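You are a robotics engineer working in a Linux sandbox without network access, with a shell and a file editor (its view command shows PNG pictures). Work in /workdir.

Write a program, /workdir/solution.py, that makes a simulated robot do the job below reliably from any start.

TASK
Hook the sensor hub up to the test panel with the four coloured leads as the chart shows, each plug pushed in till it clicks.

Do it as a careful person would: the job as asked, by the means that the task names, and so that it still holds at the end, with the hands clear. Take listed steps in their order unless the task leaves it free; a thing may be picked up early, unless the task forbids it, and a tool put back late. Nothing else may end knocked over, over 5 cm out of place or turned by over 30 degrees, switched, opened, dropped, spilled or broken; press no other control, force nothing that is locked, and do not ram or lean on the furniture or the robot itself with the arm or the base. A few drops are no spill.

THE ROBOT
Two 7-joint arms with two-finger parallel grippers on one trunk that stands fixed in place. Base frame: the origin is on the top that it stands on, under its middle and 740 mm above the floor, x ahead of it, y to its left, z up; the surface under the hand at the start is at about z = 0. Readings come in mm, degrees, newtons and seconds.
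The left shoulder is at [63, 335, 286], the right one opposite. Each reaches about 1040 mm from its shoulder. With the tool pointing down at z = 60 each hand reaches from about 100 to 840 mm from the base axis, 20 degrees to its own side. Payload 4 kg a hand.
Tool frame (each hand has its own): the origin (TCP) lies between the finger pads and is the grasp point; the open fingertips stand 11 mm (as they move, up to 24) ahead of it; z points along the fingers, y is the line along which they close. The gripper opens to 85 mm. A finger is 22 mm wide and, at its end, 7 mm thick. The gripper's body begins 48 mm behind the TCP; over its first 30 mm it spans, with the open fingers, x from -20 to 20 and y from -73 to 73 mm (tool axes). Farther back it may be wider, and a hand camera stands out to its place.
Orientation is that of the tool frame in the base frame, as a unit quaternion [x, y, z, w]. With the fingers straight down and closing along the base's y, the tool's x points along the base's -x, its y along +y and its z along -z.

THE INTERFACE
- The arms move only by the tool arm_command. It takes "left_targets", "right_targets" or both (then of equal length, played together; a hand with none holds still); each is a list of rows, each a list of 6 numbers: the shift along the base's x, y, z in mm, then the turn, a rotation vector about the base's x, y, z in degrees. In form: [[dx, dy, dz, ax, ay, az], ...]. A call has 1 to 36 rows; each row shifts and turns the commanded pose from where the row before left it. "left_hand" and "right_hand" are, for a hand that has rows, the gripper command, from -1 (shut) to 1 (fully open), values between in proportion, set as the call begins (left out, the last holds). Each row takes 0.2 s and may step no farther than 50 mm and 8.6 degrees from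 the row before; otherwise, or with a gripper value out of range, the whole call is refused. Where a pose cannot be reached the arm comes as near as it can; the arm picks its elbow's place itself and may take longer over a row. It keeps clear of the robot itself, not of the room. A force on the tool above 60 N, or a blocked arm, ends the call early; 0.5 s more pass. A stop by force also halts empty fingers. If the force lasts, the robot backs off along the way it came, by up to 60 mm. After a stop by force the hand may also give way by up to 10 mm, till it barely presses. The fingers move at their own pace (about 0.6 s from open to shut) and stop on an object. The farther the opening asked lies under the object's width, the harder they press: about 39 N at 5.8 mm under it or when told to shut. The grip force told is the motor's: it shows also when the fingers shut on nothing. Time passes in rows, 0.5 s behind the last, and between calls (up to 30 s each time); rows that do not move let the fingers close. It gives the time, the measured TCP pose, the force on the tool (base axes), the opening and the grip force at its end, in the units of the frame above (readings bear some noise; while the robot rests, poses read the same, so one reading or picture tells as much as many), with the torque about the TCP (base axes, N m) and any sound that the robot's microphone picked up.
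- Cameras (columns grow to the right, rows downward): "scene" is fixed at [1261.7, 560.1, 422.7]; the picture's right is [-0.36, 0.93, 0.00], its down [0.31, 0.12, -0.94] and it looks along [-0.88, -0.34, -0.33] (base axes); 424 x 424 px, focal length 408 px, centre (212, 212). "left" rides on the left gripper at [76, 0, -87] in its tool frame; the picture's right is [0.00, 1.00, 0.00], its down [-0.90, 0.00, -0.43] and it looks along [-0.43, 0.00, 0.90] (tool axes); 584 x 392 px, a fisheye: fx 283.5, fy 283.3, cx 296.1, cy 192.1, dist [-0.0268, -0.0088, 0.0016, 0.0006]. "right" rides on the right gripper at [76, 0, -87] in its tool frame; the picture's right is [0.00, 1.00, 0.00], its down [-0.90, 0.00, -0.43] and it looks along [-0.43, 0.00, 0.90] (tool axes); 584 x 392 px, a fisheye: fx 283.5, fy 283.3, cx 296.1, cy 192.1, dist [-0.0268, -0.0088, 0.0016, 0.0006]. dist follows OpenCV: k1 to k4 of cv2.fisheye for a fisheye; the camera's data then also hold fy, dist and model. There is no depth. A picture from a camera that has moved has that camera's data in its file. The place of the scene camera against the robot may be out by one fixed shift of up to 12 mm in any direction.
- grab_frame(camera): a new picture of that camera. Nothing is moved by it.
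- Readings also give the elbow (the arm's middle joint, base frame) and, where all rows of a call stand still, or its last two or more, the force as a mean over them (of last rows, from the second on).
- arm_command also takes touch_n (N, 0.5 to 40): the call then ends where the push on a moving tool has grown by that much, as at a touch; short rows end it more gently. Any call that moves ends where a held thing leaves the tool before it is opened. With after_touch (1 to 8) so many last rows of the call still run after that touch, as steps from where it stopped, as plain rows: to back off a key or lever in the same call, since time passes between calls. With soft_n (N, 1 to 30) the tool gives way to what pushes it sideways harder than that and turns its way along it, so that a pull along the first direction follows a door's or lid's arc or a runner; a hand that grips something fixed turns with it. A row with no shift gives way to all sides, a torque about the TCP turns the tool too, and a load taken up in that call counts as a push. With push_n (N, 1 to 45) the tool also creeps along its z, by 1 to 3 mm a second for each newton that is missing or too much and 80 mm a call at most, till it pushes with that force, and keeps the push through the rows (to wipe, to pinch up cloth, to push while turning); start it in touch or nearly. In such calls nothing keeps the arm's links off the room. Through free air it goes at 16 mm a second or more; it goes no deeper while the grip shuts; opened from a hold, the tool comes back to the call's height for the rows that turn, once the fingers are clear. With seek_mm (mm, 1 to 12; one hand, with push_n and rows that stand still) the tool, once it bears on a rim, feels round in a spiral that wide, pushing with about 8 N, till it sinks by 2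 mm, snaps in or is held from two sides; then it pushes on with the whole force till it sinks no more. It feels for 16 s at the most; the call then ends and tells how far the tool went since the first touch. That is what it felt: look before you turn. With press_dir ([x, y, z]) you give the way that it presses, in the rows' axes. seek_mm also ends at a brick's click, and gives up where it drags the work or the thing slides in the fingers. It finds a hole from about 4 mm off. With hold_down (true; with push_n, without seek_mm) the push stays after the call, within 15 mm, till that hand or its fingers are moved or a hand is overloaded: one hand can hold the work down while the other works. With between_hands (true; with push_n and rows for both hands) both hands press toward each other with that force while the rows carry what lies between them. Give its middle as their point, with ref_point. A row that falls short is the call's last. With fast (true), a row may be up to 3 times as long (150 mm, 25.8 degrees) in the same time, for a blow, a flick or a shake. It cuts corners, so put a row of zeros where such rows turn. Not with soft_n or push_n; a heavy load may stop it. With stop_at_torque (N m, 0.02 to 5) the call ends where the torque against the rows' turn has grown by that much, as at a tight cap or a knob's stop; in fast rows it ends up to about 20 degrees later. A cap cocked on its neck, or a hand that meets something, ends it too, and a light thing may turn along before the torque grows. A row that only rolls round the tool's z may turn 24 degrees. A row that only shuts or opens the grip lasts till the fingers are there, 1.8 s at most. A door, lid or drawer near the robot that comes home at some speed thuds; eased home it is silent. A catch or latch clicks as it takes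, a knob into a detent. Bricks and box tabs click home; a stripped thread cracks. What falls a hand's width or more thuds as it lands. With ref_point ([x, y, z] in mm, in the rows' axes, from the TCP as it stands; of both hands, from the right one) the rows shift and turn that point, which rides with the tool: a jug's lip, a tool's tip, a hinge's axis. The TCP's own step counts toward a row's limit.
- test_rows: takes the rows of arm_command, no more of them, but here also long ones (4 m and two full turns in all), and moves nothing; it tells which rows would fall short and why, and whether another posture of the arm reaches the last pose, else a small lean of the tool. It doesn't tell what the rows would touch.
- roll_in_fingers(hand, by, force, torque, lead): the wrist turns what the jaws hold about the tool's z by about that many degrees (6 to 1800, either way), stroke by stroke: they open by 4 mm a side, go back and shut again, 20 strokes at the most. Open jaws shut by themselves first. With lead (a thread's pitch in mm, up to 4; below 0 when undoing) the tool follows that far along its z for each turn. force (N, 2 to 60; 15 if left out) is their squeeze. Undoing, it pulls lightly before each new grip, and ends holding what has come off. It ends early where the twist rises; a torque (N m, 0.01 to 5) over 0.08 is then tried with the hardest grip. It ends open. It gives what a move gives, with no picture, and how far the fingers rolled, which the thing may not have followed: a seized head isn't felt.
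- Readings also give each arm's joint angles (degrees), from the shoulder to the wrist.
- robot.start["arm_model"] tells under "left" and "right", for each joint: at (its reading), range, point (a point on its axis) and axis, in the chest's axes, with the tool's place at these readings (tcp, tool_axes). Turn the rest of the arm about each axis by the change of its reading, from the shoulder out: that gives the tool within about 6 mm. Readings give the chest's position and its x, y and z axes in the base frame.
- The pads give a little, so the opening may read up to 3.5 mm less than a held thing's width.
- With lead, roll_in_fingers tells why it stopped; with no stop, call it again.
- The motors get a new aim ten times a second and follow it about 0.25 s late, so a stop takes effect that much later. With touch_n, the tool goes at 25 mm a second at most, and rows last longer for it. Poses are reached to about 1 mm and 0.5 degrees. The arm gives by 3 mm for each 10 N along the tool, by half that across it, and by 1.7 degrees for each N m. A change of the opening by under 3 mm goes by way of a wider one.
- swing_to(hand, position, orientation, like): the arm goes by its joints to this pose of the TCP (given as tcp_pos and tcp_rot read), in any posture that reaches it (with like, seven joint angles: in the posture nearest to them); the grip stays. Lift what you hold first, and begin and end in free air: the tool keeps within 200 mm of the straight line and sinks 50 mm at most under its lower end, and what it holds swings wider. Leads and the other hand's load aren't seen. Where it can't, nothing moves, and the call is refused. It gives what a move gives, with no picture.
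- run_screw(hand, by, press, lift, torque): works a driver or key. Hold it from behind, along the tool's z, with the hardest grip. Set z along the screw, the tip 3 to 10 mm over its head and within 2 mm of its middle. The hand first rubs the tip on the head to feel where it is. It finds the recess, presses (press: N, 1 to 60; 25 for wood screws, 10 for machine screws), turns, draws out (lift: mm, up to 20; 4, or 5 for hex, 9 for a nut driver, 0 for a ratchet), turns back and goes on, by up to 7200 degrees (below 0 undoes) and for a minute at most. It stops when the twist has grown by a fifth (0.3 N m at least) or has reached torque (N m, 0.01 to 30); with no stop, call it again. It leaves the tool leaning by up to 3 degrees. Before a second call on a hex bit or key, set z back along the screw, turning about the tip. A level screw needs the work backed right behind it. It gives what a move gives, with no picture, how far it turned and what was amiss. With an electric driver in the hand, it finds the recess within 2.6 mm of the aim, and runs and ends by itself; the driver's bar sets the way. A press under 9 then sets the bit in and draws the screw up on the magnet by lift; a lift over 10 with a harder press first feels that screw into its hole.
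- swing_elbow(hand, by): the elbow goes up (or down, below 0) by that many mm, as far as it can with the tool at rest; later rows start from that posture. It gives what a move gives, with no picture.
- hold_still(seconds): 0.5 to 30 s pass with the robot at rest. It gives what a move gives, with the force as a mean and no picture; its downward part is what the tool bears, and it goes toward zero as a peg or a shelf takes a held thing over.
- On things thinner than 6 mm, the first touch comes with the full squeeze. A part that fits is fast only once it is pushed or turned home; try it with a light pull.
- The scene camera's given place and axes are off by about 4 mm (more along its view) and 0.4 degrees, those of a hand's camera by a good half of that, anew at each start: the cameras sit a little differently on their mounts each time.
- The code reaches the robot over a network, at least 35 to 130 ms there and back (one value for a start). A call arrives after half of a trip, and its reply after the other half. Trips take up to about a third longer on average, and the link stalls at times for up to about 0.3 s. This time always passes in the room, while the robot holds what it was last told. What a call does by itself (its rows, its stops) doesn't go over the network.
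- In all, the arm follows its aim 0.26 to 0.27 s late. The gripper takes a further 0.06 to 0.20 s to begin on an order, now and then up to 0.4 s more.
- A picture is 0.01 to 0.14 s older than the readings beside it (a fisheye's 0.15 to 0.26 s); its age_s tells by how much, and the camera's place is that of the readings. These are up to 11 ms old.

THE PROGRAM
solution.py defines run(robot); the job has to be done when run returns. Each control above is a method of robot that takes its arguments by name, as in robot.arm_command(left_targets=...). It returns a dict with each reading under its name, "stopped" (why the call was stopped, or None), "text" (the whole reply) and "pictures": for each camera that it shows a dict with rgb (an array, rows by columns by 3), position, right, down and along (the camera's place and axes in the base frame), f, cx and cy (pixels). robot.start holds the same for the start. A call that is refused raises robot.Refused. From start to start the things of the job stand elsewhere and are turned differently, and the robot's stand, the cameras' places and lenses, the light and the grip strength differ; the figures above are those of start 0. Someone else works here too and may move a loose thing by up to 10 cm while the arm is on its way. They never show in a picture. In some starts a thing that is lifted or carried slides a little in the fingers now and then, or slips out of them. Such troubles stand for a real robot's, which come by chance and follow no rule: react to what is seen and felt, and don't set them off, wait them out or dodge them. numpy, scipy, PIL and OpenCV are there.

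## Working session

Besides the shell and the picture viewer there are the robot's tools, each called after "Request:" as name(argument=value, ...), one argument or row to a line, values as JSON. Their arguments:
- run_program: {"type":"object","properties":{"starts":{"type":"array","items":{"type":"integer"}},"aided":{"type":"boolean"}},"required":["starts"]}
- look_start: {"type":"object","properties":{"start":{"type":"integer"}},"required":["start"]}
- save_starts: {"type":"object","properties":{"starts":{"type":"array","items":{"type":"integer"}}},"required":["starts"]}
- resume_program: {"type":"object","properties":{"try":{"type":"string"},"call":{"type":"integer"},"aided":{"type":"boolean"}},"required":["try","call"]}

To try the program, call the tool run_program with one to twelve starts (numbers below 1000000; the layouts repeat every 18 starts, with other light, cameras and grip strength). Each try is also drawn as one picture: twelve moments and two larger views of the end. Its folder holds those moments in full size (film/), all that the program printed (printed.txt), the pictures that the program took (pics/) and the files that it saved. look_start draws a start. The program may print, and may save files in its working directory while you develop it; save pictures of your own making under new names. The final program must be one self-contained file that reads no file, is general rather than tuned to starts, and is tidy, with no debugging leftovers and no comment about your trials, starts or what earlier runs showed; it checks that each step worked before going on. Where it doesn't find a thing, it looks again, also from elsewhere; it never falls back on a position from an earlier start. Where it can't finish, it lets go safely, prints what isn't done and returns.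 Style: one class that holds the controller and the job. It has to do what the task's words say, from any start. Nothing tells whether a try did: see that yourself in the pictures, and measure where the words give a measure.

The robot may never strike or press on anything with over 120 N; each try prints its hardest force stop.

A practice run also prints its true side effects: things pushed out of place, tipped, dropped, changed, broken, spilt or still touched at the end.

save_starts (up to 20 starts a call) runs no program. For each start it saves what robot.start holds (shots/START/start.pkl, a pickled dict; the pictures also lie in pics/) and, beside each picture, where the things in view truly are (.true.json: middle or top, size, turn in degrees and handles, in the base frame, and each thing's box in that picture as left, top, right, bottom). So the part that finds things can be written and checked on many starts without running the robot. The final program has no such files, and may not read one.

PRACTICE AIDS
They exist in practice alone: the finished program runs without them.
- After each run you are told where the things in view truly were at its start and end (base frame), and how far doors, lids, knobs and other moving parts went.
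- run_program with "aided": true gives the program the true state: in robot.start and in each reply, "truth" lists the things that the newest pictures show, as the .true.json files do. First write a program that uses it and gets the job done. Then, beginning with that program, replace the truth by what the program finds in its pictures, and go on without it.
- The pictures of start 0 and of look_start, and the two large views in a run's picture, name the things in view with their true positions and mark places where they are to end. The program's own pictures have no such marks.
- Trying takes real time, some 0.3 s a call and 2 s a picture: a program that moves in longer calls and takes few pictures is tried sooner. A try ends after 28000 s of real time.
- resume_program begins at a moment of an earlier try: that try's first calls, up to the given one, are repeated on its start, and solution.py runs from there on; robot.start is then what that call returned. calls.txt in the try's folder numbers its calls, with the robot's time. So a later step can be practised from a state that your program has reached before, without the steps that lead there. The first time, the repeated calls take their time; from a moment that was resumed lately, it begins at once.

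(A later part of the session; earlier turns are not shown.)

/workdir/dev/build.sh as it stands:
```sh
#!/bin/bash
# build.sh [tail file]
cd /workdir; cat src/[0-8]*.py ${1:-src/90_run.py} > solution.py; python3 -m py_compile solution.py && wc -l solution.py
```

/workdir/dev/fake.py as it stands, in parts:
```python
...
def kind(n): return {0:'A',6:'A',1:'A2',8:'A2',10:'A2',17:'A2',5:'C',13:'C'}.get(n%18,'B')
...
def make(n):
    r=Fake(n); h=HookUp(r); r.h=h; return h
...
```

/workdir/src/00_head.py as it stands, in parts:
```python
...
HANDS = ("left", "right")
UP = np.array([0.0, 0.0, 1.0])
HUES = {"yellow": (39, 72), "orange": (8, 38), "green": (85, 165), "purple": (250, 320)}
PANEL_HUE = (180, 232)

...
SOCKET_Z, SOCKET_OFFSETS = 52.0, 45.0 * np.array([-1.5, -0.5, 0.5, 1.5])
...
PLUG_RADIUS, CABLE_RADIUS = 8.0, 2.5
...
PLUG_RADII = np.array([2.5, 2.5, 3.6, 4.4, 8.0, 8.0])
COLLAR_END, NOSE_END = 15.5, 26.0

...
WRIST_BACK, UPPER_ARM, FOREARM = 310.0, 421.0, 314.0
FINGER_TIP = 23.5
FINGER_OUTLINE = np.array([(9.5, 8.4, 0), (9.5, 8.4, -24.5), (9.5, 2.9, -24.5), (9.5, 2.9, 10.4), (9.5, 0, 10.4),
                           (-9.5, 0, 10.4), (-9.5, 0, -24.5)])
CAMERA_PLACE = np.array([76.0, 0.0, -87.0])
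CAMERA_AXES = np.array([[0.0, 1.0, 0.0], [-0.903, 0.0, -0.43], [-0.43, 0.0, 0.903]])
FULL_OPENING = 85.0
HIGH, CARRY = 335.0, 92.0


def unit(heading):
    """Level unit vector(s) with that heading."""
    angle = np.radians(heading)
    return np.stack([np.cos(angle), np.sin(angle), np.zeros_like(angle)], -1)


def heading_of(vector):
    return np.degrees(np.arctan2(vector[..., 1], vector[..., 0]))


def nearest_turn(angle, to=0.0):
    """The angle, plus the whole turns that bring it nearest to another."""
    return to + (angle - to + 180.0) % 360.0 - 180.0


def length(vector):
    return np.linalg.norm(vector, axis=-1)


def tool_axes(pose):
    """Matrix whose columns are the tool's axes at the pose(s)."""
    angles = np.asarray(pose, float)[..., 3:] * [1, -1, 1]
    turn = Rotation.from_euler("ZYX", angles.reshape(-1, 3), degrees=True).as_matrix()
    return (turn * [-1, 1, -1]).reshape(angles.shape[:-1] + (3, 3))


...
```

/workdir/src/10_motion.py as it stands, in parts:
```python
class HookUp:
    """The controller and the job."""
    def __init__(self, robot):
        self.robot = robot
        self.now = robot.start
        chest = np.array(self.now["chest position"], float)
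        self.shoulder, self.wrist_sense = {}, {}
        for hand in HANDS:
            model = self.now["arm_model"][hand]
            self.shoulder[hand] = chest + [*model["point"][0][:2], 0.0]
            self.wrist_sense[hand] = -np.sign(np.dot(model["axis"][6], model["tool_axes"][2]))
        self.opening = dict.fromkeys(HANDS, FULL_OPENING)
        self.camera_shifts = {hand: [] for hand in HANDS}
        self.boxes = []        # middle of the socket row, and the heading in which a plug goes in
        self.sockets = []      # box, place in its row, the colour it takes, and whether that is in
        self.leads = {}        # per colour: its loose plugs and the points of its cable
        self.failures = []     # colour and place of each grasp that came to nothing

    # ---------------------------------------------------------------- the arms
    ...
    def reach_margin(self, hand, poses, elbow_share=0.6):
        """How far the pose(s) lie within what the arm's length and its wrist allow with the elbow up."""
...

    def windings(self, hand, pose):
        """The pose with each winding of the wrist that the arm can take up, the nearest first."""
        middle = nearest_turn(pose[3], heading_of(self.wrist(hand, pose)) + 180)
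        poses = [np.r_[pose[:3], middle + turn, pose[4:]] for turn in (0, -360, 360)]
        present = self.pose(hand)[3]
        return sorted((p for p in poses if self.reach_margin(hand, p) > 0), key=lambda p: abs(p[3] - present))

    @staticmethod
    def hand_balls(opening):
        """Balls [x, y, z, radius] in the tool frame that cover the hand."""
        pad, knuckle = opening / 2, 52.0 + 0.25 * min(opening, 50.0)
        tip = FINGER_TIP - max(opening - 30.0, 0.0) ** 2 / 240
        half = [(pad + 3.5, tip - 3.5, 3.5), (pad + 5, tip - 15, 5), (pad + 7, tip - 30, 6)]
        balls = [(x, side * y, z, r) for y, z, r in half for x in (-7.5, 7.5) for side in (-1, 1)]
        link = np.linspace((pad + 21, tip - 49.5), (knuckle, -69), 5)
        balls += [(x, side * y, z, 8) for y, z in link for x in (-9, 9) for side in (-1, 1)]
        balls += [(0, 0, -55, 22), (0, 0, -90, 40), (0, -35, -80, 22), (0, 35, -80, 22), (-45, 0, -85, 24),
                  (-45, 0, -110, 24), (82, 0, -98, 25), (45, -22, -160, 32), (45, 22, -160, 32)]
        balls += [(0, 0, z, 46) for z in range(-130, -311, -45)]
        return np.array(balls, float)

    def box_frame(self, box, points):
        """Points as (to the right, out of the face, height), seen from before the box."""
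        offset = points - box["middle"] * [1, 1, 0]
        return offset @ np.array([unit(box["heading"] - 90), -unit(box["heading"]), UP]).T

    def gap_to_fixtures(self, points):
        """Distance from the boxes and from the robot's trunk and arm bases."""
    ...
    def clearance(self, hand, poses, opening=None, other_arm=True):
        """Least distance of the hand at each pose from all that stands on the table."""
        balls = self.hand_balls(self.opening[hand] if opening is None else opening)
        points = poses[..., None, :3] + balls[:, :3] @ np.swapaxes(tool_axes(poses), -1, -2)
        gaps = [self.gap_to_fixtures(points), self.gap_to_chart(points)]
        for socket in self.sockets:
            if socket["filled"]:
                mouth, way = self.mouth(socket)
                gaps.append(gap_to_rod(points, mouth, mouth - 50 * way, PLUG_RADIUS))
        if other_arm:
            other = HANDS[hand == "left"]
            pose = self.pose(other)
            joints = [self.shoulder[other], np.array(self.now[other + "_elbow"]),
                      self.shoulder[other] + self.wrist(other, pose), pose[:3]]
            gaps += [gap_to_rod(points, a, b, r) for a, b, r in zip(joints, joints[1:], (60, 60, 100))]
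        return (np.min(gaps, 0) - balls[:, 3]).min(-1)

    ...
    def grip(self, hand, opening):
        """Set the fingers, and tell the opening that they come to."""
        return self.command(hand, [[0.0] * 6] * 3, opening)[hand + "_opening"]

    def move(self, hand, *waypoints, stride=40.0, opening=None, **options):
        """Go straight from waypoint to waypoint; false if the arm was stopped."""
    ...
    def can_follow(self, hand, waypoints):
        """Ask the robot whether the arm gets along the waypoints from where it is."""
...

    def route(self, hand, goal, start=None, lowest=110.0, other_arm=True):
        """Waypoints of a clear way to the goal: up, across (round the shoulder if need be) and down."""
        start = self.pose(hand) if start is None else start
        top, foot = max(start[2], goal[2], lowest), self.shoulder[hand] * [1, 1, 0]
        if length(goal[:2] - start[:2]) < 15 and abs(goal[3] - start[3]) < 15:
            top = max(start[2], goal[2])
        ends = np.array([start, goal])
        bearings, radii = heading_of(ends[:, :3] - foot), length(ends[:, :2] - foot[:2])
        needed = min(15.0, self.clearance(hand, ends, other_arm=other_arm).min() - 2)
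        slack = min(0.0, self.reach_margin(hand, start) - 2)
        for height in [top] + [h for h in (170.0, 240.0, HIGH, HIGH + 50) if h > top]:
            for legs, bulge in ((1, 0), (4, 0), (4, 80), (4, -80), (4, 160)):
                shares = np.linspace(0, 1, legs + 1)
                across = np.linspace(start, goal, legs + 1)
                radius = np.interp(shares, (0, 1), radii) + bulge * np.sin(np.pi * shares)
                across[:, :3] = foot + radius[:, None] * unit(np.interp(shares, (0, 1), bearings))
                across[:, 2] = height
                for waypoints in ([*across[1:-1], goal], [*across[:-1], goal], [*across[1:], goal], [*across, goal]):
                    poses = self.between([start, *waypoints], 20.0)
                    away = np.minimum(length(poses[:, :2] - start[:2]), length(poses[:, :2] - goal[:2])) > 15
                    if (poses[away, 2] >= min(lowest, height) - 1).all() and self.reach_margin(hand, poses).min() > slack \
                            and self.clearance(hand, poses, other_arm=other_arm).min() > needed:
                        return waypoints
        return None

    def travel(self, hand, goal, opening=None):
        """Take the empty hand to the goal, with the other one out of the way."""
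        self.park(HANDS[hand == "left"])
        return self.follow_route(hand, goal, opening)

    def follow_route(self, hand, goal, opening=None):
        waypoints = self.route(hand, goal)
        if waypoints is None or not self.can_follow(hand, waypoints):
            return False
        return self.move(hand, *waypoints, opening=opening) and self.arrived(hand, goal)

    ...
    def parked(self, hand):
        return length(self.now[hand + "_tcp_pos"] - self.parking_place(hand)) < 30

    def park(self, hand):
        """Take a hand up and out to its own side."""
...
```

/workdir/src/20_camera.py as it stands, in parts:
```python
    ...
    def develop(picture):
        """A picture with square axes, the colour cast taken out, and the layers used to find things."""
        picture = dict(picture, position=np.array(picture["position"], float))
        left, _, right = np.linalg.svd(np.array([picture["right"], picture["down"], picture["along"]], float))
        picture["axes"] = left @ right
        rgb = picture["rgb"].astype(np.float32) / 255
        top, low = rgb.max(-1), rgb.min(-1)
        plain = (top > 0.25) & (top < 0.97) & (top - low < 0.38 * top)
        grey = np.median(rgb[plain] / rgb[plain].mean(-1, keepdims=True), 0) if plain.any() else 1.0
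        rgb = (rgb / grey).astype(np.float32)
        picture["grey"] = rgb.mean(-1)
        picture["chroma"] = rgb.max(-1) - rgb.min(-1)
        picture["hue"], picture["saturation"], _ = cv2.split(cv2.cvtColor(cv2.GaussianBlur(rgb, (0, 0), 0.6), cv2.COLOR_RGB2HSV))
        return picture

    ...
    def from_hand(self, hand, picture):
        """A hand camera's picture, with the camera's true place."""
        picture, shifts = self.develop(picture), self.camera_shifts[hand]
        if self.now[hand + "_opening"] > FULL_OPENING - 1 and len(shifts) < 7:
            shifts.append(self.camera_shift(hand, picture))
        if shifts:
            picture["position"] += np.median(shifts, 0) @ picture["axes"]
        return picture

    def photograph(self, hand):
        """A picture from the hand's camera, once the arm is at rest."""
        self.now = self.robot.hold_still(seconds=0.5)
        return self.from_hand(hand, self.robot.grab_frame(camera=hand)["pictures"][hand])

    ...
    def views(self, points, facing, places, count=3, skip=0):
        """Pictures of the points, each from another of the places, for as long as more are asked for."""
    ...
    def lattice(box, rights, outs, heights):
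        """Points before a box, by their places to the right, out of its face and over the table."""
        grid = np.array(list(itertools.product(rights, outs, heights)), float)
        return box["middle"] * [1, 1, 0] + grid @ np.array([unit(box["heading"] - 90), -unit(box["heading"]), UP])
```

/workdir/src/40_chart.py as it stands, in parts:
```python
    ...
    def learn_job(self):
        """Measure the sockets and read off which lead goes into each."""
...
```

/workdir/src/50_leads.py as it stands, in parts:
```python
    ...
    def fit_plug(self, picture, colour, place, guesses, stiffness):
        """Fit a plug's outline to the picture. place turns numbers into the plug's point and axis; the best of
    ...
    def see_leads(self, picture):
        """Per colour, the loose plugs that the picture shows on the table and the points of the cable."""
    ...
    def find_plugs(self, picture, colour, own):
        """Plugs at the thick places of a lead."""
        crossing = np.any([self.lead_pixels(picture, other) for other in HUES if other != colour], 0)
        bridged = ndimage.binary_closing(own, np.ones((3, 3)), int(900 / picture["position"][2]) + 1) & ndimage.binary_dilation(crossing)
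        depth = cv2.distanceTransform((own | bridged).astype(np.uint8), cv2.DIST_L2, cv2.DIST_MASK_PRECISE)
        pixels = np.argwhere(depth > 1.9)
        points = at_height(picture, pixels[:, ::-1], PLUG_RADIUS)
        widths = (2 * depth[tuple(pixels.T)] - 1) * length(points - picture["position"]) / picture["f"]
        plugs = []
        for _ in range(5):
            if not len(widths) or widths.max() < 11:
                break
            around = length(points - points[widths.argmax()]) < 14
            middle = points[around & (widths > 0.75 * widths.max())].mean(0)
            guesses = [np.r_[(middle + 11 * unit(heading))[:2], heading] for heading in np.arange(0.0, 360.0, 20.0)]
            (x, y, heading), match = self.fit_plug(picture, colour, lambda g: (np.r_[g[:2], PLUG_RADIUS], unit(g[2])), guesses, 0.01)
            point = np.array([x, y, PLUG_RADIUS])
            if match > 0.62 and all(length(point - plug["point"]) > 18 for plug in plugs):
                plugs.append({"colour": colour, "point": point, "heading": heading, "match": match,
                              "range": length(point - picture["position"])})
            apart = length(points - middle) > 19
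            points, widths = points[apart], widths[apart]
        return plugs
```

```bash
cd /workdir; python3 - <<'E'
p='src/20_camera.py'; s=open(p).read()
s=s.replace('''picture = dict(picture, position=np.array(picture["position"], float))''','''picture = dict(picture, position=np.array(picture["position"], float), cx=picture["cx"] - 0.5, cy=picture["cy"] - 0.5)''')
s=s.replace("len(shifts) < 7","len(shifts) < 3")
open(p,'w').write(s)
p='src/00_head.py'; s=open(p).read()
s=s.replace('''FINGER_OUTLINE = np.array([(9.5, 8.4, 0), (9.5, 8.4, -24.5), (9.5, 2.9, -24.5), (9.5, 2.9, 10.4), (9.5, 0, 10.4),
                           (-9.5, 0, 10.4), (-9.5, 0, -24.5)])
''','''FINGER_OUTLINE = np.array([(9.3, 8.4, 0), (9.3, 8.4, -24.5), (9.3, 2.9, -24.5), (9.3, 2.9, 10.3), (9.3, 0, 10.3),
                           (-9.7, 0, 10.3), (-9.7, 0, -24.5)])
''')
s=s.replace("FINGER_TIP = 23.5\n","FINGER_TIP, FINGER_WIDTH, FINGER_THICKNESS = 23.5, 22.0, 7.0\n")
s=s.replace('''FULL_OPENING = 85.0
HIGH, CARRY = 335.0, 92.0
''','''FULL_OPENING, GRASP_OPENING = 85.0, 28.0
HIGH, CLEAR, CARRY, HOVER = 335.0, 130.0, 92.0, 80.0     # heights of the TCP
ON_TABLE, OVER_CABLES = 1.0, 6.0                         # heights of the fingertips at a grasp

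# What the steps may cost before the leads are looked at anew, and before one is pulled to a better place.
CHEAP, DEAR = 4.0, 9.0
MOST_STEPS = 45
''')
s=s.replace("COLLAR_END, NOSE_END = 15.5, 26.0","COLLAR_END, NOSE_END, LEAD_LENGTH = 15.5, 26.0, 560.0")
s=s.replace('''def tool_axes(pose):''','''def at_level(pose, z):
    """The pose, raised or lowered to that height."""
    return np.r_[pose[:2], z, pose[3:]]


def tool_axes(pose):''')
open(p,'w').write(s)

p='src/10_motion.py'; s=open(p).read()
s=s.replace('''        self.failures = []     # colour and place of each grasp that came to nothing
''','''        self.failures = []     # the steps that came to nothing since the last plug went in
        self.hold = dict.fromkeys(HANDS)    # a held plug's x, z and tilt in the tool frame
''')
s=s.replace('''        balls = self.hand_balls(self.opening[hand] if opening is None else opening)
''','''        balls = self.hand_balls(self.opening[hand] if opening is None else opening)
        if self.hold[hand] is not None:
            point, axis = self.in_tool(self.hold[hand])
            balls = np.r_[balls, [[*(point + along * axis), PLUG_RADIUS] for along in (-20, 0, NOSE_END - PLUG_RADIUS)]]
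''')
s=s.replace('''    def box_frame(self''','''    @staticmethod
    def in_tool(hold):
        """A held plug's point and axis in the tool frame."""
        tilt = np.radians(hold[2])
        return np.array([hold[0], 0.0, hold[1]]), np.array([-np.cos(tilt), 0.0, np.sin(tilt)])

    def box_frame(self''')
s=s.replace("def route(self, hand, goal, start=None, lowest=110.0, other_arm=True):","def route(self, hand, goal, start=None, lowest=CLEAR, opening=None):")
s=s.replace("self.clearance(hand, ends, other_arm=other_arm)","self.clearance(hand, ends, opening)").replace("self.clearance(hand, poses, other_arm=other_arm)","self.clearance(hand, poses, opening)")
s=s.replace('''    def follow_route(self, hand, goal, opening=None):
        waypoints = self.route(hand, goal)
''','''    def follow_route(self, hand, goal, opening=None, lowest=CLEAR):
        waypoints = self.route(hand, goal, lowest=lowest, opening=opening)
''')
open(p,'w').write(s)
p='src/50_leads.py'; s=open(p).read()
s=s.replace("match > 0.62 and","match > 0.78 and")
s+='''    def look_at_leads(self, skip):
        """Look down on each half of the bench; skip leaves out so many of the best places to look from."""
        bench = self.bench()
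        self.leads = {colour: {"plugs": [], "cable": np.zeros((0, 3))} for colour in HUES}
        working = min(HANDS, key=self.parked)
        first = 1 if self.box_frame(bench, self.pose(working)[:3])[0] > 0 else -1
        for side in (first, -first):
            points = self.lattice(bench, side * np.array([30, 230, 430]), (20, 170, 330), (PLUG_RADIUS,))
            places = self.lattice(bench, side * np.arange(110, 331, 40), range(80, 301, 40), (300, 360))
            for picture in self.views(points, UP, places, 1, skip):
                for colour, seen in self.see_leads(picture).items():
                    lead = self.leads[colour]
                    lead["plugs"] += seen["plugs"]
                    lead["cable"] = np.r_[lead["cable"], seen["cable"][side * self.box_frame(bench, seen["cable"])[:, 0] > 0]]
        for colour, lead in self.leads.items():
            plugs = []
            for plug in sorted(lead["plugs"], key=lambda plug: plug["range"] / 3000 - plug["match"]):
                if all(length(plug["point"] - other["point"]) > 35 for other in plugs):
                    plugs.append(plug)
            lead["plugs"] = plugs[:len(self.open_sockets(colour))]

    def trace(self, colour):
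        """Evenly spaced points along a lead, from one end of what was seen of it to the other."""
        points = self.leads[colour]["cable"]
        if len(points) < 30:
            return None
        tree = cKDTree(points)
        links = csgraph.minimum_spanning_tree(tree.sparse_distance_matrix(tree, 130.0))
        _, parts = csgraph.connected_components(links, directed=False)
        path = [np.flatnonzero(parts == np.bincount(parts).argmax())[0]]
        for _ in range(2):
            distances, previous = csgraph.dijkstra(links, directed=False, indices=path[0], return_predecessors=True)
            path = [np.where(np.isfinite(distances), distances, -1).argmax()]
        while previous[path[-1]] >= 0:
            path.append(previous[path[-1]])
        line = ndimage.gaussian_filter1d(points[path], 2.5, axis=0, mode="nearest")
        along = np.r_[0, np.cumsum(length(np.diff(line, axis=0)))]
        return np.array([np.interp(np.arange(0, along[-1], TRACE_STEP), along, values) for values in line.T]).T

'''
open(p,'w').write(s)
p='src/00_head.py'; s=open(p).read()
s=s.replace("MOST_STEPS = 45\n","MOST_STEPS = 45\nTRACE_STEP = 15.0\n")
open(p,'w').write(s)
E
cat > src/60_plan.py <<'E'
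    # ---------------------------------------------------------------- choosing the next step

    def open_sockets(self, colour):
        """The empty sockets that take a colour, from left to right."""
        sockets = [socket for socket in self.sockets if socket["colour"] == colour and not socket["filled"]]
        return sorted(sockets, key=self.side_of)

    def side_of(self, socket):
        return np.sign(self.box_frame(self.bench(), self.mouth(socket)[0])[0])

    def socket_for(self, plug):
        """The socket that a plug goes into: while there are two, the one on its own side of the lead."""
        offset = plug["point"] - np.r_[self.leads[plug["colour"]]["cable"], [plug["point"] - unit(plug["heading"])]].mean(0)
        return self.open_sockets(plug["colour"])[-1 if offset @ unit(self.bench()["heading"] - 90) > 0 else 0]

    @staticmethod
    def other_leads(colour, leads):
        """Points on the other leads' cables, and points along their plugs' axes."""
        others = [lead for other, lead in leads.items() if other != colour]
        plugs = [plug["point"] + along * unit(plug["heading"]) for lead in others for plug in lead["plugs"]
                 for along in range(-20, 21, 5)]
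        return np.concatenate([lead["cable"] for lead in others]), np.reshape(plugs, (-1, 3))

    def crowding(self, thing, point, heading, leads):
        """Whether another cable lies where the fingers would shut, and whether they can't get at the thing at all."""
        cables, plugs = self.other_leads(thing["colour"], leads)
        frame = np.array([unit(heading), unit(heading + 90)]).T
        sweep = np.array([FINGER_WIDTH / 2 + 2, GRASP_OPENING / 2 + FINGER_THICKNESS + 2])
        crowded = (abs((cables - point) @ frame) < sweep).all(1).sum() > 1
        covered = (abs((cables - thing["point"]) @ frame) < (24, 4)).all(1).sum() > 1
        return crowded, covered or (abs((plugs - point) @ frame) < sweep + PLUG_RADIUS).all(1).any()

    @staticmethod
    def grasp_pose(point, heading, pitch, gap):
        """The pose with the fingers on either side of the point, their tips that far over the table."""
        pose = np.r_[point, heading, pitch, 0.0]
        way = tool_axes(pose)[:, 2]
        height = gap - FINGER_TIP * way[2] + FINGER_WIDTH / 2 * length(way[:2])
        pose[:3] += way * (height - point[2]) / way[2]
        return pose

    def strain(self, hand, poses):
        """A cost for poses near the arm's limits or near things; infinite for those out of the question."""
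        reach, gap = self.reach_margin(hand, poses).min(), self.clearance(hand, poses, GRASP_OPENING, False).min()
        if reach < 3 or gap < 4:
            return np.inf
        return np.clip((25 - self.reach_margin(hand, poses, 0.0).min()) / 25, 0, 2) + max(12 - gap, 0) / 8

    def grasps(self, thing, leads):
        """Ways to take hold of a plug, or of a cable at a point, from either side, each with its cost."""
        plug = "match" in thing
        for slide, skew in ((-10, 0), (-3, 0), (-15, 0)) if plug else ((0, 0), (0, 35), (0, -35)):
            point = thing["point"] + slide * unit(thing["heading"])
            crowded, blocked = self.crowding(thing, point, thing["heading"] + skew, leads)
            if crowded and not plug:
                continue
            gap = OVER_CABLES if crowded else ON_TABLE
            for hand, reverse, pitch in itertools.product(HANDS, (0, 180), (0, 15, -15)):
                for pose in self.windings(hand, self.grasp_pose(point, thing["heading"] + skew + reverse, pitch, gap)):
                    cost = (self.strain(hand, np.array([pose, at_level(pose, HOVER)])) + 3.5 * crowded + 8 * blocked
                            + 0.3 * (plug and slide != -10) + abs(skew) / 50 + abs(pitch) / 20 + reverse / 600
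                            + 0.4 * self.parked(hand) + self.past_failures(hand, pose))
                    if np.isfinite(cost):
                        yield {"cost": cost, "thing": thing, "hand": hand, "pose": pose, "gap": gap, "blocked": blocked}

    def past_failures(self, hand, pose):
        """A cost for grasping where, and more for grasping as, it came to nothing before."""
        return sum(2.5 + 2.5 * (failure["hand"] == hand and abs(failure["pose"][3] - pose[3]) < 45)
                   for failure in self.failures if length(failure["pose"][:2] - pose[:2]) < 35)

    @staticmethod
    def hold_on(plug, pose):
        """How a plug on the table sits in fingers that shut on it at the pose."""
        axes = tool_axes(pose)
        point, axis = (plug["point"] - pose[:3]) @ axes, unit(plug["heading"]) @ axes
        return np.array([point[0], point[2], np.degrees(np.arctan2(axis[2], -axis[0]))])

    def before(self, socket, hold, heading, distance):
        """The pose, of about that heading, in which a held plug points at the socket with its nose that far off."""
        mouth, way = self.mouth(socket)
        pose = np.r_[mouth, heading + nearest_turn(2 * (heading_of(way) - heading)) / 2, nearest_turn(2 * hold[2]) / 2, 0.0]
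        pose[:3] -= (distance + NOSE_END) * way + tool_axes(pose) @ self.in_tool(hold)[0]
        return pose

    def insertions(self, plug, socket, leads):
        """Ways to bring a plug into its socket, turning it so that the lead makes no loop, each with its cost."""
        turn = nearest_turn(self.boxes[socket["box"]]["heading"] - plug["heading"], 90 * self.side_of(socket))
        right, out, _ = self.box_frame(self.bench(), plug["point"])
        for grasp in self.grasps(plug, leads):
            hand, heading, hold = grasp["hand"], grasp["pose"][3] + turn, self.hold_on(plug, grasp["pose"])
            poses = np.array([self.before(socket, hold, heading, distance) for distance in (30, -8)])
            cost = grasp["cost"] + self.strain(hand, poses) + abs(right) / 300 + out / 1000
            if np.isfinite(cost):
                yield dict(grasp, cost=cost, socket=socket, goal=at_level(poses[0], CARRY))

    def roominess(self, socket, points):
        """How well a plug would lie at the points, up to 1: clear of things, and in reach of an arm that gets to the socket."""
        def reach(hand, places):
            poses = np.c_[places, heading_of(places - self.shoulder[hand]) + 180, np.zeros((len(places), 2))]
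            return self.reach_margin(hand, poses)

        mouth, way = self.mouth(socket)
        reaches = [reach(hand, points + 20 * UP) for hand in HANDS if reach(hand, np.array([mouth - 30 * way]))[0] > 0]
        others = np.concatenate([*self.other_leads(socket["colour"], self.leads), [mouth]])
        right, out, _ = self.box_frame(self.bench(), points).T
        return np.min([np.max(reaches, 0) / 60, (self.gap_to_fixtures(points + 60 * UP) - 40) / 80, (out - 30) / 60,
                       (330 - out) / 60, (460 - abs(right)) / 60, 0.2 + cKDTree(others).query(points)[0] / 55,
                       np.ones(len(points))], 0)

    def pulls(self, socket):
        """Ways to pull the end of a lead that is meant for the socket to a better place, each with its cost."""
        colour, line = socket["colour"], self.trace(socket["colour"])
        if line is None or len(line) < 8:
            return
        anchors = [self.mouth(other) for other in self.sockets if other["colour"] == colour and other["filled"]]
        anchors = [mouth - 50 * way for mouth, way in anchors]
        outward = length(line - anchors[0]) if anchors else self.side_of(socket) * self.box_frame(self.bench(), line)[:, 0]
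        line = line if outward[0] > outward[-1] else line[::-1]
        things = [(0.0, plug) for plug in self.leads[colour]["plugs"] if length(plug["point"] - line[0]) < 40]
        seen, headings = cKDTree(self.leads[colour]["cable"]).query(line)[0] < 4, heading_of(np.gradient(line, axis=0))
        things += [(k * TRACE_STEP, {"colour": colour, "point": line[k], "heading": headings[k]})
                   for k in range(4, len(line) - (7 if anchors else 4)) if seen[k - 1:k + 2].all()]
        shifts = np.concatenate([distance * unit(np.arange(0.0, 360.0, 22.5)) for distance in (60, 100, 150, 210)])
        for along, thing in things:
            grasp = min(self.grasps(thing, self.leads), key=lambda option: option["cost"], default=None)
            if grasp is None:
                continue
            tail, places = (line[0] - thing["point"]) * (along > 0), thing["point"] + shifts
            trailing = places + tail
            for share in np.linspace(0, 1, 12) if along else ():
                offset = (trailing if share else trailing - shifts) - (thing["point"] + share * shifts)
                trailing = thing["point"] + share * shifts + offset * np.minimum(length(tail) / length(offset), 1)[:, None]
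            stiffness = 1 / (1 + (along / 70) ** 2)
            room = stiffness * self.roominess(socket, places + tail) + (1 - stiffness) * self.roominess(socket, trailing)
            costs = grasp["cost"] + 6 * (1 - room) + length(shifts) / 200 + along / 150
            for anchor in anchors:
                costs[length(places - anchor) > max(LEAD_LENGTH - along - 100, length(thing["point"] - anchor))] = np.inf
            out = self.box_frame(self.bench(), places)[:, 1]
            costs[(out < 50) | (out > 300)] = np.inf
            for k in np.argsort(costs)[:12]:
                goal = grasp["pose"] + np.r_[shifts[k], 0, 0, 0]
                cost = costs[k] + self.strain(grasp["hand"], np.array([goal, at_level(goal, HOVER)]))
                if np.isfinite(cost):
                    yield dict(grasp, cost=cost, goal=goal)

    def cheapest_insertion(self):
        options = [option for lead in self.leads.values() for plug in lead["plugs"]
                   for option in self.insertions(plug, self.socket_for(plug), self.leads)]
        return min(options, key=lambda option: option["cost"], default={"cost": np.inf})

    def cheapest_pull(self):
        options = [option for socket in self.sockets if not socket["filled"] for option in self.pulls(socket)]
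        return min(options, key=lambda option: option["cost"], default={"cost": np.inf})

E
cat > src/70_work.py <<'E'
    # ---------------------------------------------------------------- handling a lead

    def come_down(self, hand, pose, beyond):
        """Lower the hand to the pose and that much farther, unless it touches first; gives the height left to the pose."""
        above = at_level(pose, pose[2] + 19)
        if self.move(hand, above) and not self.move(hand, above, at_level(pose, pose[2] - beyond), stride=3.0, touch_n=3.0):
            self.command(hand, [[0, 0, 1.0, 0, 0, 0]])
        return self.pose(hand)[2] - pose[2]

    def pinch(self, grasp):
        """From above it, shut the fingers on a plug or a cable; true if they hold just that."""
        hand, gap = grasp["hand"], grasp["gap"]
        low, high = (12.0, 18.0) if "match" in grasp["thing"] else (0.8, 7.0)
        tips = gap + self.come_down(hand, grasp["pose"], 4.0 if gap == ON_TABLE else 0.0)
        if tips < (7.5 if "match" in grasp["thing"] else 3.0) and low < self.grip(hand, 0.0) < high:
            return True
        self.let_go(hand)
        return False

    def let_go(self, hand):
        """Open the fingers and take them straight up."""
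        self.hold[hand] = None
        self.grip(hand, GRASP_OPENING)
        self.move(hand, at_level(self.pose(hand), max(self.pose(hand)[2], CLEAR)))

    def holding(self, hand):
        return self.opening[hand] == 0 and self.now[hand + "_opening"] > 0.8

    def lay_down(self, hand):
        """Put what the hand holds on the table, some way before the boxes, and let go."""
        if self.holding(hand):
            pose, bench = self.pose(hand), self.bench()
            out = self.box_frame(bench, pose[:3])[1]
            for distance in (max(150 - out, 0), max(80 - out, 0), 0):
                place = self.grasp_pose(pose[:3] * [1, 1, 0] - distance * unit(bench["heading"]), *pose[3:5], OVER_CABLES)
                way = [at_level(place, pose[2]), place]
                if np.isfinite(self.strain(hand, np.array(way))) and self.can_follow(hand, way):
                    if self.move(hand, way[0]):
                        self.come_down(hand, place, 0.0)
                    break
        self.let_go(hand)

    def pull(self, step):
        """Take a lead by its plug or its cable and pull it to a better place."""
        hand = step["hand"]
        if not self.travel(hand, at_level(step["pose"], HOVER), GRASP_OPENING) or not self.pinch(step):
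            return False
        moved = self.follow_route(hand, at_level(step["goal"], 60.0), lowest=60.0)
        if moved:
            self.come_down(hand, at_level(step["goal"], step["goal"][2] + 4), 0.0)
            self.let_go(hand)
        else:
            self.lay_down(hand)
        return moved

    def hover(self, step):
        """Go over the plug and choose the grasp anew from close by, following the plug if it has moved; gives the step."""
        for _ in range(4):
            hand, plug = step["hand"], step["thing"]
            if not self.travel(hand, at_level(step["pose"], HOVER), GRASP_OPENING):
                break
            seen = self.see_leads(self.photograph(hand))
            near = [other for other in seen[plug["colour"]]["plugs"] if length(other["point"] - plug["point"]) < 130]
            if not near:
                break
            plug = min(near, key=lambda other: length(other["point"] - plug["point"]))
            options = [option for option in self.insertions(plug, step["socket"], seen) if not option["blocked"]]
            if not options:
                break
            here = self.pose(hand)
            step = min(options, key=lambda option: option["cost"] + (option["hand"] != hand or abs(option["pose"][3] - here[3]) > 60))
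            if step["hand"] == hand and length(step["pose"][:2] - here[:2]) < 25 and abs(step["pose"][3] - here[3]) < 25:
                way = self.route(hand, step["goal"], step["pose"], CARRY)
                if way and self.can_follow(hand, [step["pose"], *way, step["goal"] + np.r_[40 * self.mouth(step["socket"])[1] - 25 * UP, 0, 0, 0]]):
                    return step
                break
        self.failures.append(step)
        return None

    def see_hold(self, hand, colour):
        """Measure how the plug sits in the fingers; false if it isn't there as it should be."""
        picture, pose, hold = self.photograph(hand), self.pose(hand), self.hold[hand]
        axes = tool_axes(pose)

        def place(numbers):
            point, axis = self.in_tool(numbers)
            return pose[:3] + axes @ (point + [0, numbers[3], 0]), axes @ axis

        guesses = [np.r_[hold + [shift, 0, 0], 0] for shift in (0, -4, 4, -8, 8, -12, 12)]
        numbers, match = self.fit_plug(picture, colour, place, guesses, 0.05)
        self.hold[hand] = np.r_[numbers[0], hold[1:]]
        return match > 0.8

    def push_in(self, hand, socket, heading):
        """Set the held plug's nose before the socket and push it in; true if it clicked home."""
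        mouth, way = self.mouth(socket)
        near = self.before(socket, self.hold[hand], heading, 5.0)
        if not (self.move(hand, self.before(socket, self.hold[hand], heading, 14.0)) and self.move(hand, near, stride=5.0)):
            return False
        reply = self.command(hand, [[0.0] * 6] * 3, push_n=20.0, seek_mm=5.0, press_dir=way.tolist())
        depth = (self.pose(hand)[:3] - near[:3]) @ way - 5.0
        return "snap" in str(reply.get("heard")) and depth > 6.0

    def plug_in(self, step):
        """Pick up a plug, carry it to its socket and push it in till it clicks."""
        step = self.hover(step)
        if step is None:
            return False
        hand, socket = step["hand"], step["socket"]
        if self.pinch(step):
            self.hold[hand] = self.hold_on(step["thing"], self.pose(hand))
            for _ in range(3):
                if not (self.follow_route(hand, step["goal"], lowest=CARRY) and self.see_hold(hand, socket["colour"])):
                    break
                if self.push_in(hand, socket, step["goal"][3]):
                    socket["filled"] = True
                    self.let_go(hand)
                    return True
                if not self.holding(hand):
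                    break
                self.move(hand, at_level(step["goal"], self.pose(hand)[2]), stride=5.0, touch_n=8.0)
            self.lay_down(hand)
        self.failures.append(step)
        return False

    # ---------------------------------------------------------------- the job

    def inspect(self):
        """Look whether each socket holds a plug of its colour, all the way in; any that doesn't counts as empty."""
        for index, box in enumerate(self.boxes):
            doubtful = [socket for socket in self.sockets if socket["box"] == index]
            places = self.lattice(box, range(-100, 101, 25), (80, 110, 140), (200, 230, 260))
            for picture in self.views(self.lattice(box, (-85, 0, 85), (5, 60), (SOCKET_Z,)), UP, places):
                doubtful = [socket for socket in doubtful if not self.sits_home(picture, socket)]
                if not doubtful:
                    break
            for socket in doubtful:
                socket["filled"] = False

    def sits_home(self, picture, socket):
        mouth, way = self.mouth(socket)
        aside = np.cross(way, UP)
        (gap, _), match = self.fit_plug(picture, socket["colour"], lambda g: (mouth - (COLLAR_END + g[0]) * way + g[1] * aside, way),
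                                        [np.array([gap, 0.0]) for gap in (0, 4, 8)], 0.01)
        return match > 0.7 and gap < 4

    def work(self):
        """Plug in one end after the other, the handiest first, pulling a lead to a better place where none is handy."""
        self.learn_job()
        fresh, fruitless = False, 0
        for _ in range(MOST_STEPS):
            if all(socket["filled"] for socket in self.sockets):
                self.inspect()
                if all(socket["filled"] for socket in self.sockets):
                    return
            step = self.cheapest_insertion()
            if step["cost"] > CHEAP:
                self.look_at_leads(fruitless % 4)
                step = self.cheapest_insertion()
            if step["cost"] > DEAR:
                step = min(step, self.cheapest_pull(), key=lambda option: option["cost"] + (DEAR - 2) * ("socket" not in option))
            if "socket" in step and self.plug_in(step):
                print(f"{step['thing']['colour']} clicked into the {BOX_NAMES[step['socket']['box']]}")
                self.leads[step["thing"]["colour"]] = {"plugs": [], "cable": np.zeros((0, 3))}
                self.failures, fruitless = [], 0
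                continue
            if "socket" not in step and np.isfinite(step["cost"]) and not self.pull(step):
                self.failures.append(step)
            self.leads, fruitless = {}, fruitless + 1

    def finish(self):
        """Let go, take the hands clear and tell how the job stands."""
        for hand in HANDS:
            if self.opening[hand] == 0:
                self.lay_down(hand)
        for hand in sorted(HANDS, key=self.parked):
            self.park(hand)
        missing = [f"{socket['colour']} into the {BOX_NAMES[socket['box']]}" for socket in self.sockets if not socket["filled"]]
        if not self.sockets:
            print("not done: no lead is plugged in")
        else:
            print("not done: " + ", ".join(missing) if missing else "done: all four leads are plugged in at both ends")
E
cat > src/90_run.py <<'E'


def run(robot):
    job = HookUp(robot)
    try:
        job.work()
    except (RuntimeError, robot.Refused) as trouble:
        print("giving up:", trouble)
    job.finish()
E
sed -i 's/^PANEL_HUE = (180, 232)/PANEL_HUE = (180, 232)\nBOX_NAMES = ("hub", "panel")/' src/00_head.py
cat > dev/tail.py <<'E'


def run(robot):
    import pickle, time, traceback
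    job = HookUp(robot)
    out = open("log.txt", "w")
    calls = [0]
    for name in ("arm_command", "hold_still", "grab_frame", "test_rows"):
        pass
    def fmt(v):
        if isinstance(v, np.ndarray): return str(v.round(1).tolist()) if v.size < 10 else f"<{v.shape}>"
        if isinstance(v, (float, np.floating)): return f"{v:.2f}"
        if isinstance(v, dict):
            if "rgb" in v: return "<pic>"
            return "{" + " ".join(f"{k}:{fmt(x)}" for k, x in v.items() if k not in ("range", "filled")) + "}"
        if isinstance(v, (list, tuple)): return "(" + ",".join(fmt(x) for x in v[:8]) + ")"
        return "fn" if callable(v) else str(v)
    def note(*a):
        out.write(f"{job.now['time']:6.1f} " + " ".join(fmt(x) for x in a) + "\n"); out.flush()
    def wrap(name, args=True, result=True, only=lambda r: True, extra=lambda *a: ""):
        f = getattr(job, name)
        def g(*a, **k):
            t = time.process_time(); r = f(*a, **k)
            if only(r): note(name, *(a if args else ()), "->", r if result else "", extra(*a), f"cpu{time.process_time() - t:.0f}" if time.process_time() - t > 3 else "")
            return r
        setattr(job, name, g)
    pics = []
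    ph = job.photograph
    def photo(hand):
        p = ph(hand)
        import sys
        caller = sys._getframe(1).f_code.co_name
        if caller == "views": caller = sys._getframe(2).f_code.co_name
        pics.append(dict(tag=caller, hand=hand, picture={k: p[k] for k in p if k not in ("grey", "chroma", "hue", "saturation")}, pose=job.pose(hand), time=job.now["time"],
                         boxes=list(job.boxes), sockets=[dict(s) for s in job.sockets], hold=job.hold[hand], truth=job.now.get("truth")))
        note("PIC", len(pics) - 1, caller, hand, job.pose(hand))
        return p
    job.photograph = photo
    fp = job.fit_plug
    def fit(*a):
        r = fp(*a)
        import sys
        if sys._getframe(1).f_code.co_name != "find_plugs": note("  fit", a[1], a[3][0], r)
        return r
    job.fit_plug = fit
    cmd = job.command
    def command(hand, rows, opening=None, **o):
        r = cmd(hand, rows, opening, **o)
        more = {k: r[k] for k in r if k in ("heard",) or "first touch" in k}
        if more or o.get("push_n") or (r["stopped"] and "as was asked" not in r["stopped"]):
            note("  CMD", hand, job.pose(hand), str(r["stopped"])[:90], more, r[hand + "_contact_force"], r[hand + "_opening"])
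        return r
    job.command = command
    wrap("cheapest_insertion"); wrap("cheapest_pull"); wrap("hover", False); wrap("come_down", False)
    wrap("pinch", False, extra=lambda g: job.now[g["hand"] + "_opening"]); wrap("push_in", False, extra=lambda h, s, _: (job.pose(h) - job.before(s, job.hold[h], _, 0)))
    wrap("lay_down"); wrap("pull", False); wrap("plug_in", False)
    wrap("can_follow", only=lambda r: not r); wrap("route", only=lambda r: r is None); wrap("arrived", only=lambda r: not r, extra=lambda h, *a: job.pose(h))
    wrap("look_at_leads", extra=lambda *a: " | ".join(c[0] + str(len(l["cable"])) + " " + " ".join(f"{job.box_frame(job.bench(), p['point'])[:2].round().tolist()}/{nearest_turn(p['heading'] - job.bench()['heading']):.0f}/{p['match']:.2f}" for p in l["plugs"]) for c, l in job.leads.items()))
    try:
        try:
            job.work()
        except (RuntimeError, robot.Refused) as trouble:
            print("giving up:", trouble)
        job.finish()
        note("END")
    finally:
        pickle.dump(pics, open("log.pkl", "wb"))
E
dev/build.sh dev/tail.py
cat > dev/t_plan.py <<'E'
from fake import *
import lay,time
CH=['yellow','orange','green','purple','orange','purple','yellow','green']
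def setup(n):
    h=make(n); h.boxes=boxes(n); h.sockets=[{"box":k//4,"place":k%4,"colour":c,"filled":False} for k,c in enumerate(CH)]
    P=lay.plugs(n)
    for c in HUES:
        a,b=[p['point'] for p in P if p['colour']==c]
        h.leads[c]={'plugs':[{'colour':c,'point':x,'heading':float(heading_of(x-y)),'match':.9} for x,y in((a,b),(b,a))],'cable':np.linspace(a,b,190)*[1,1,0]+[0,0,3]}
    return h
if __name__=='__main__':
  for n in range(18):
    h=setup(n); t=time.time(); s=f'{n:2d} {kind(n):2s} '
    for c,l in h.leads.items():
        for p in sorted(l['plugs'],key=lambda p:h.box_frame(h.bench(),p['point'])[0]):
            o=min(h.insertions(p,h.socket_for(p),h.leads),key=lambda o:o['cost'],default=None)
            s+=c[0]+(f" {o['hand'][0]}{'R' if abs(nearest_turn(o['pose'][3]-p['heading']))>90 else ' '}{o['pose'][4]:3.0f} {o['cost']:4.1f}| " if o else ' --------- | ')
    t1=time.time()-t; o=h.cheapest_pull()
    print(s,round(t1,1),round(time.time()-t,1),round(o['cost'],1))
E
cd dev; python3 t_plan.py
```

```text
1193 solution.py
 0 A  y r   0  1.4| y l   0  0.8| o --------- | o l   0  3.0| g r   0  1.2| g l   0  1.2| p --------- | p l   0  1.7|  0.4 10.4 0.3
 1 A2 y l   0  4.7| y l   0  1.1| o l   0  1.2| o --------- | g l   0  1.4| g l   0  0.5| p l   0  0.8| p l   0  1.3|  0.4 10.1 0.3
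 2 B  y --------- | y rR  0  1.5| o l   0  1.3| o rR  0  4.7| g l  15  2.1| g rR  0  1.1| p --------- | p rR  0  1.6|  0.3 6.8 0.3
 3 B  y --------- | y rR  0  1.5| o l   0  1.0| o rR  0  1.4| g l   0  0.7| g rR  0  1.8| p --------- | p rR  0  1.6|  0.3 9.4 0.3
 4 B  y l   0  1.4| y rR  0  1.1| o --------- | o rR  0  1.4| g --------- | g rR  0  1.9| p --------- | p --------- |  0.3 7.5 0.3
 5 C  y lR  0  1.7| y --------- | o lR  0  1.3| o r   0  1.0| g lR  0  1.1| g r -15  3.2| p lR  0  5.0| p r   0  1.0|  0.3 4.8 0.6
 6 A  y r   0  1.3| y l   0  1.0| o r   0  1.1| o l   0  4.5| g r   0  4.5| g l   0  1.4| p --------- | p l   0  1.6|  0.4 7.9 0.3
 7 B  y l -15  3.1| y rR  0  1.4| o l   0  1.9| o rR  0  1.5| g l  15  2.3| g rR  0  1.1| p --------- | p rR  0  1.6|  0.3 9.1 0.3
 8 A2 y l   0  1.0| y l   0  1.6| o l   0  1.1| o --------- | g l   0  1.4| g l   0  4.5| p l   0  0.7| p l   0  1.3|  0.4 10.4 0.3
 9 B  y --------- | y rR  0  1.7| o l   0  1.8| o rR  0  5.0| g l   0  1.5| g rR  0  1.1| p --------- | p rR  0  1.5|  0.3 4.1 0.3
10 A2 y l   0  1.4| y --------- | o l   0  1.2| o l   0  4.4| g l   0  0.8| g l   0  2.1| p --------- | p l   0  1.3|  0.4 7.7 0.3
11 B  y --------- | y rR  0  1.7| o l   0  0.8| o rR  0  1.6| g l   0  1.3| g rR  0  1.2| p l   0  1.2| p rR  0  1.1|  0.3 6.7 0.3
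12 B  y l  15  2.3| y --------- | o l   0  4.1| o rR  0  1.8| g l   0  1.5| g rR  0  1.1| p --------- | p rR  0  1.7|  0.3 7.3 0.3
13 C  y lR  0  1.1| y r  15  2.2| o lR  0  1.4| o --------- | g lR  0  1.7| g r   0  4.3| p lR  0  1.1| p --------- |  0.3 9.1 0.3
14 B  y l   0  1.4| y rR  0  1.0| o l   0  0.7| o rR  0  1.7| g l   0  1.5| g rR  0  1.2| p l   0  0.9| p rR  0  1.3|  0.3 8.4 0.3
15 B  y l   0  1.3| y rR  0  4.8| o --------- | o rR  0  1.6| g --------- | g rR  0  1.8| p l   0  0.9| p rR  0  1.5|  0.3 6.4 0.5
16 B  y l   0  4.3| y rR  0  1.6| o --------- | o rR  0  1.7| g --------- | g rR  0  1.7| p l  15  2.1| p rR  0  1.1|  0.3 8.2 0.3
17 A2 y l   0  4.3| y l  15  2.6| o --------- | o l   0  1.5| g l   0  1.2| g l  15  2.0| p l   0  1.1| p l   0  1.1|  0.4 11.6 0.3
```

```bash
cd /workdir; python3 - <<'E'
p='dev/tail.py'; s=open(p).read()
s=s.replace('''    calls = [0]
    for name in ("arm_command", "hold_still", "grab_frame", "test_rows"):
        pass
''','''    class Proxy:
        truth, calls = None, 0
        def __getattr__(s, k):
            if k in ("arm_command", "hold_still", "test_rows"): s.calls += 1
            return getattr(robot, k)
        def grab_frame(s, **k):
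            s.calls += 1; r = robot.grab_frame(**k); s.truth = r.get("truth"); return r
    job.robot = Proxy()
''').replace('truth=job.now.get("truth")','truth=job.robot.truth, call=job.robot.calls').replace('''{job.now['time']:6.1f} "''','''{job.now['time']:6.1f} #{job.robot.calls} "''')
open(p,'w').write(s)
E
dev/build.sh dev/tail.py
```

```text
1198 solution.py
```

Request:
run_program(
  starts=[14,0],
  aided=true,
)

```text
start 14: the program ran to its end; ended at 1600 s after 823 calls; force stops 0; side effects: none; picture: runs/010_start14/film.png
truly, at the start (base frame, mm): green lead middle [201.0, -329.0, 5.0]; green plug middle [53.0, -100.0, 8.0], turned 33.0 degrees; green plug middle [347.0, -558.0, 8.0], turned -144.0 degrees; yellow lead middle [205.0, -297.0, 6.0]; yellow plug middle [0.0, -125.0, 8.0], turned -152.0 degrees; yellow plug middle [438.0, -445.0, 8.0], turned 45.0 degrees; purple lead middle [378.0, -287.0, 3.0]; purple plug middle [174.0, -104.0, 8.0], turned 101.0 degrees; purple plug middle [581.0, -471.0, 8.0], turned 66.0 degrees; orange lead middle [416.0, -378.0, 3.0]; orange plug middle [216.0, -181.0, 8.0], turned 49.0 degrees; orange plug middle [616.0, -574.0, 8.0], turned 55.0 degrees; hook-up chart middle [624.0, -160.0, 133.0], turned -53.0 degrees
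truly, at the end (base frame, mm): green lead middle [362.0, -363.0, 35.0]; green plug middle [319.0, -172.0, 52.0], turned -47.0 degrees; green plug middle [529.0, -382.0, 51.0], turned -47.0 degrees; yellow lead middle [328.0, -281.0, 45.0]; yellow plug middle [254.0, -109.0, 52.0], turned 136.0 degrees; yellow plug middle [514.0, -382.0, 11.0], turned -163.0 degrees; purple lead middle [377.0, -343.0, 43.0]; purple plug middle [352.0, -206.0, 52.0], turned -45.0 degrees; purple plug middle [464.0, -317.0, 53.0], turned -47.0 degrees; orange lead middle [374.0, -306.0, 50.0]; orange plug middle [287.0, -141.0, 52.0], turned 126.0 degrees; orange plug middle [484.0, -381.0, 8.0], turned 7.0 degrees
faces fit by 0.89 and 0.90
box 0: [ 314.8 -145.7   52. ], heading 45.5, fit 0.89
box 1: [ 490.9 -322.9   52. ], heading 45.3, fit 0.88
from the left, the hub takes yellow orange green purple and the panel orange purple yellow green
yellow clicked into the panel
orange clicked into the hub
green clicked into the panel
orange clicked into the panel
purple clicked into the hub
green clicked into the hub
yellow clicked into the hub
purple clicked into the panel
done: all four leads are plugged in at both ends

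start 0: the program ran to its end; ended at 686 s after 427 calls; force stops 0; side effects: none; picture: runs/010_start0/film.png
truly, at the start (base frame, mm): green lead middle [512.0, 121.0, 3.0]; green plug middle [316.0, -70.0, 8.0], turned 138.0 degrees; green plug middle [710.0, 311.0, 8.0], turned 138.0 degrees; yellow lead middle [358.0, 133.0, 3.0]; yellow plug middle [140.0, -43.0, 8.0], turned 133.0 degrees; yellow plug middle [575.0, 310.0, 8.0], turned 139.0 degrees; purple lead middle [444.0, 382.0, 3.0]; purple plug middle [233.0, 207.0, 8.0], turned -159.0 degrees; purple plug middle [656.0, 555.0, 8.0], turned 155.0 degrees; orange lead middle [283.0, 299.0, 3.0]; orange plug middle [59.0, 131.0, 8.0], turned 131.0 degrees; orange plug middle [506.0, 468.0, 8.0], turned 137.0 degrees; hook-up chart middle [241.0, 554.0, 133.0], turned 47.0 degrees
truly, at the end (base frame, mm): green lead middle [419.0, 250.0, 25.0]; green plug middle [243.0, 249.0, 52.0], turned -109.0 degrees; green plug middle [453.0, 457.0, 52.0], turned -142.0 degrees; yellow lead middle [385.0, 218.0, 23.0]; yellow plug middle [178.0, 184.0, 52.0], turned 46.0 degrees; yellow plug middle [420.0, 425.0, 52.0], turned 87.0 degrees; purple lead middle [414.0, 297.0, 52.0]; purple plug middle [276.0, 281.0, 52.0], turned -132.0 degrees; purple plug middle [389.0, 392.0, 52.0], turned 53.0 degrees; orange lead middle [382.0, 228.0, 27.0]; orange plug middle [211.0, 216.0, 53.0], turned -136.0 degrees; orange plug middle [355.0, 360.0, 53.0], turned -133.0 degrees; hook-up chart middle [241.0, 554.0, 133.0], turned 47.0 degrees
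faces fit by 0.86 and 0.88
box 0: [217.2 243.   52. ], heading 135.2, fit 0.87
box 1: [393.8 419.8  52. ], heading 135.4, fit 0.87
from the left, the hub takes yellow orange green purple and the panel orange purple yellow green
yellow clicked into the panel
green clicked into the hub
green clicked into the panel
yellow clicked into the hub
purple clicked into the panel
orange clicked into the hub
orange clicked into the panel
purple clicked into the hub
done: all four leads are plugged in at both ends
```

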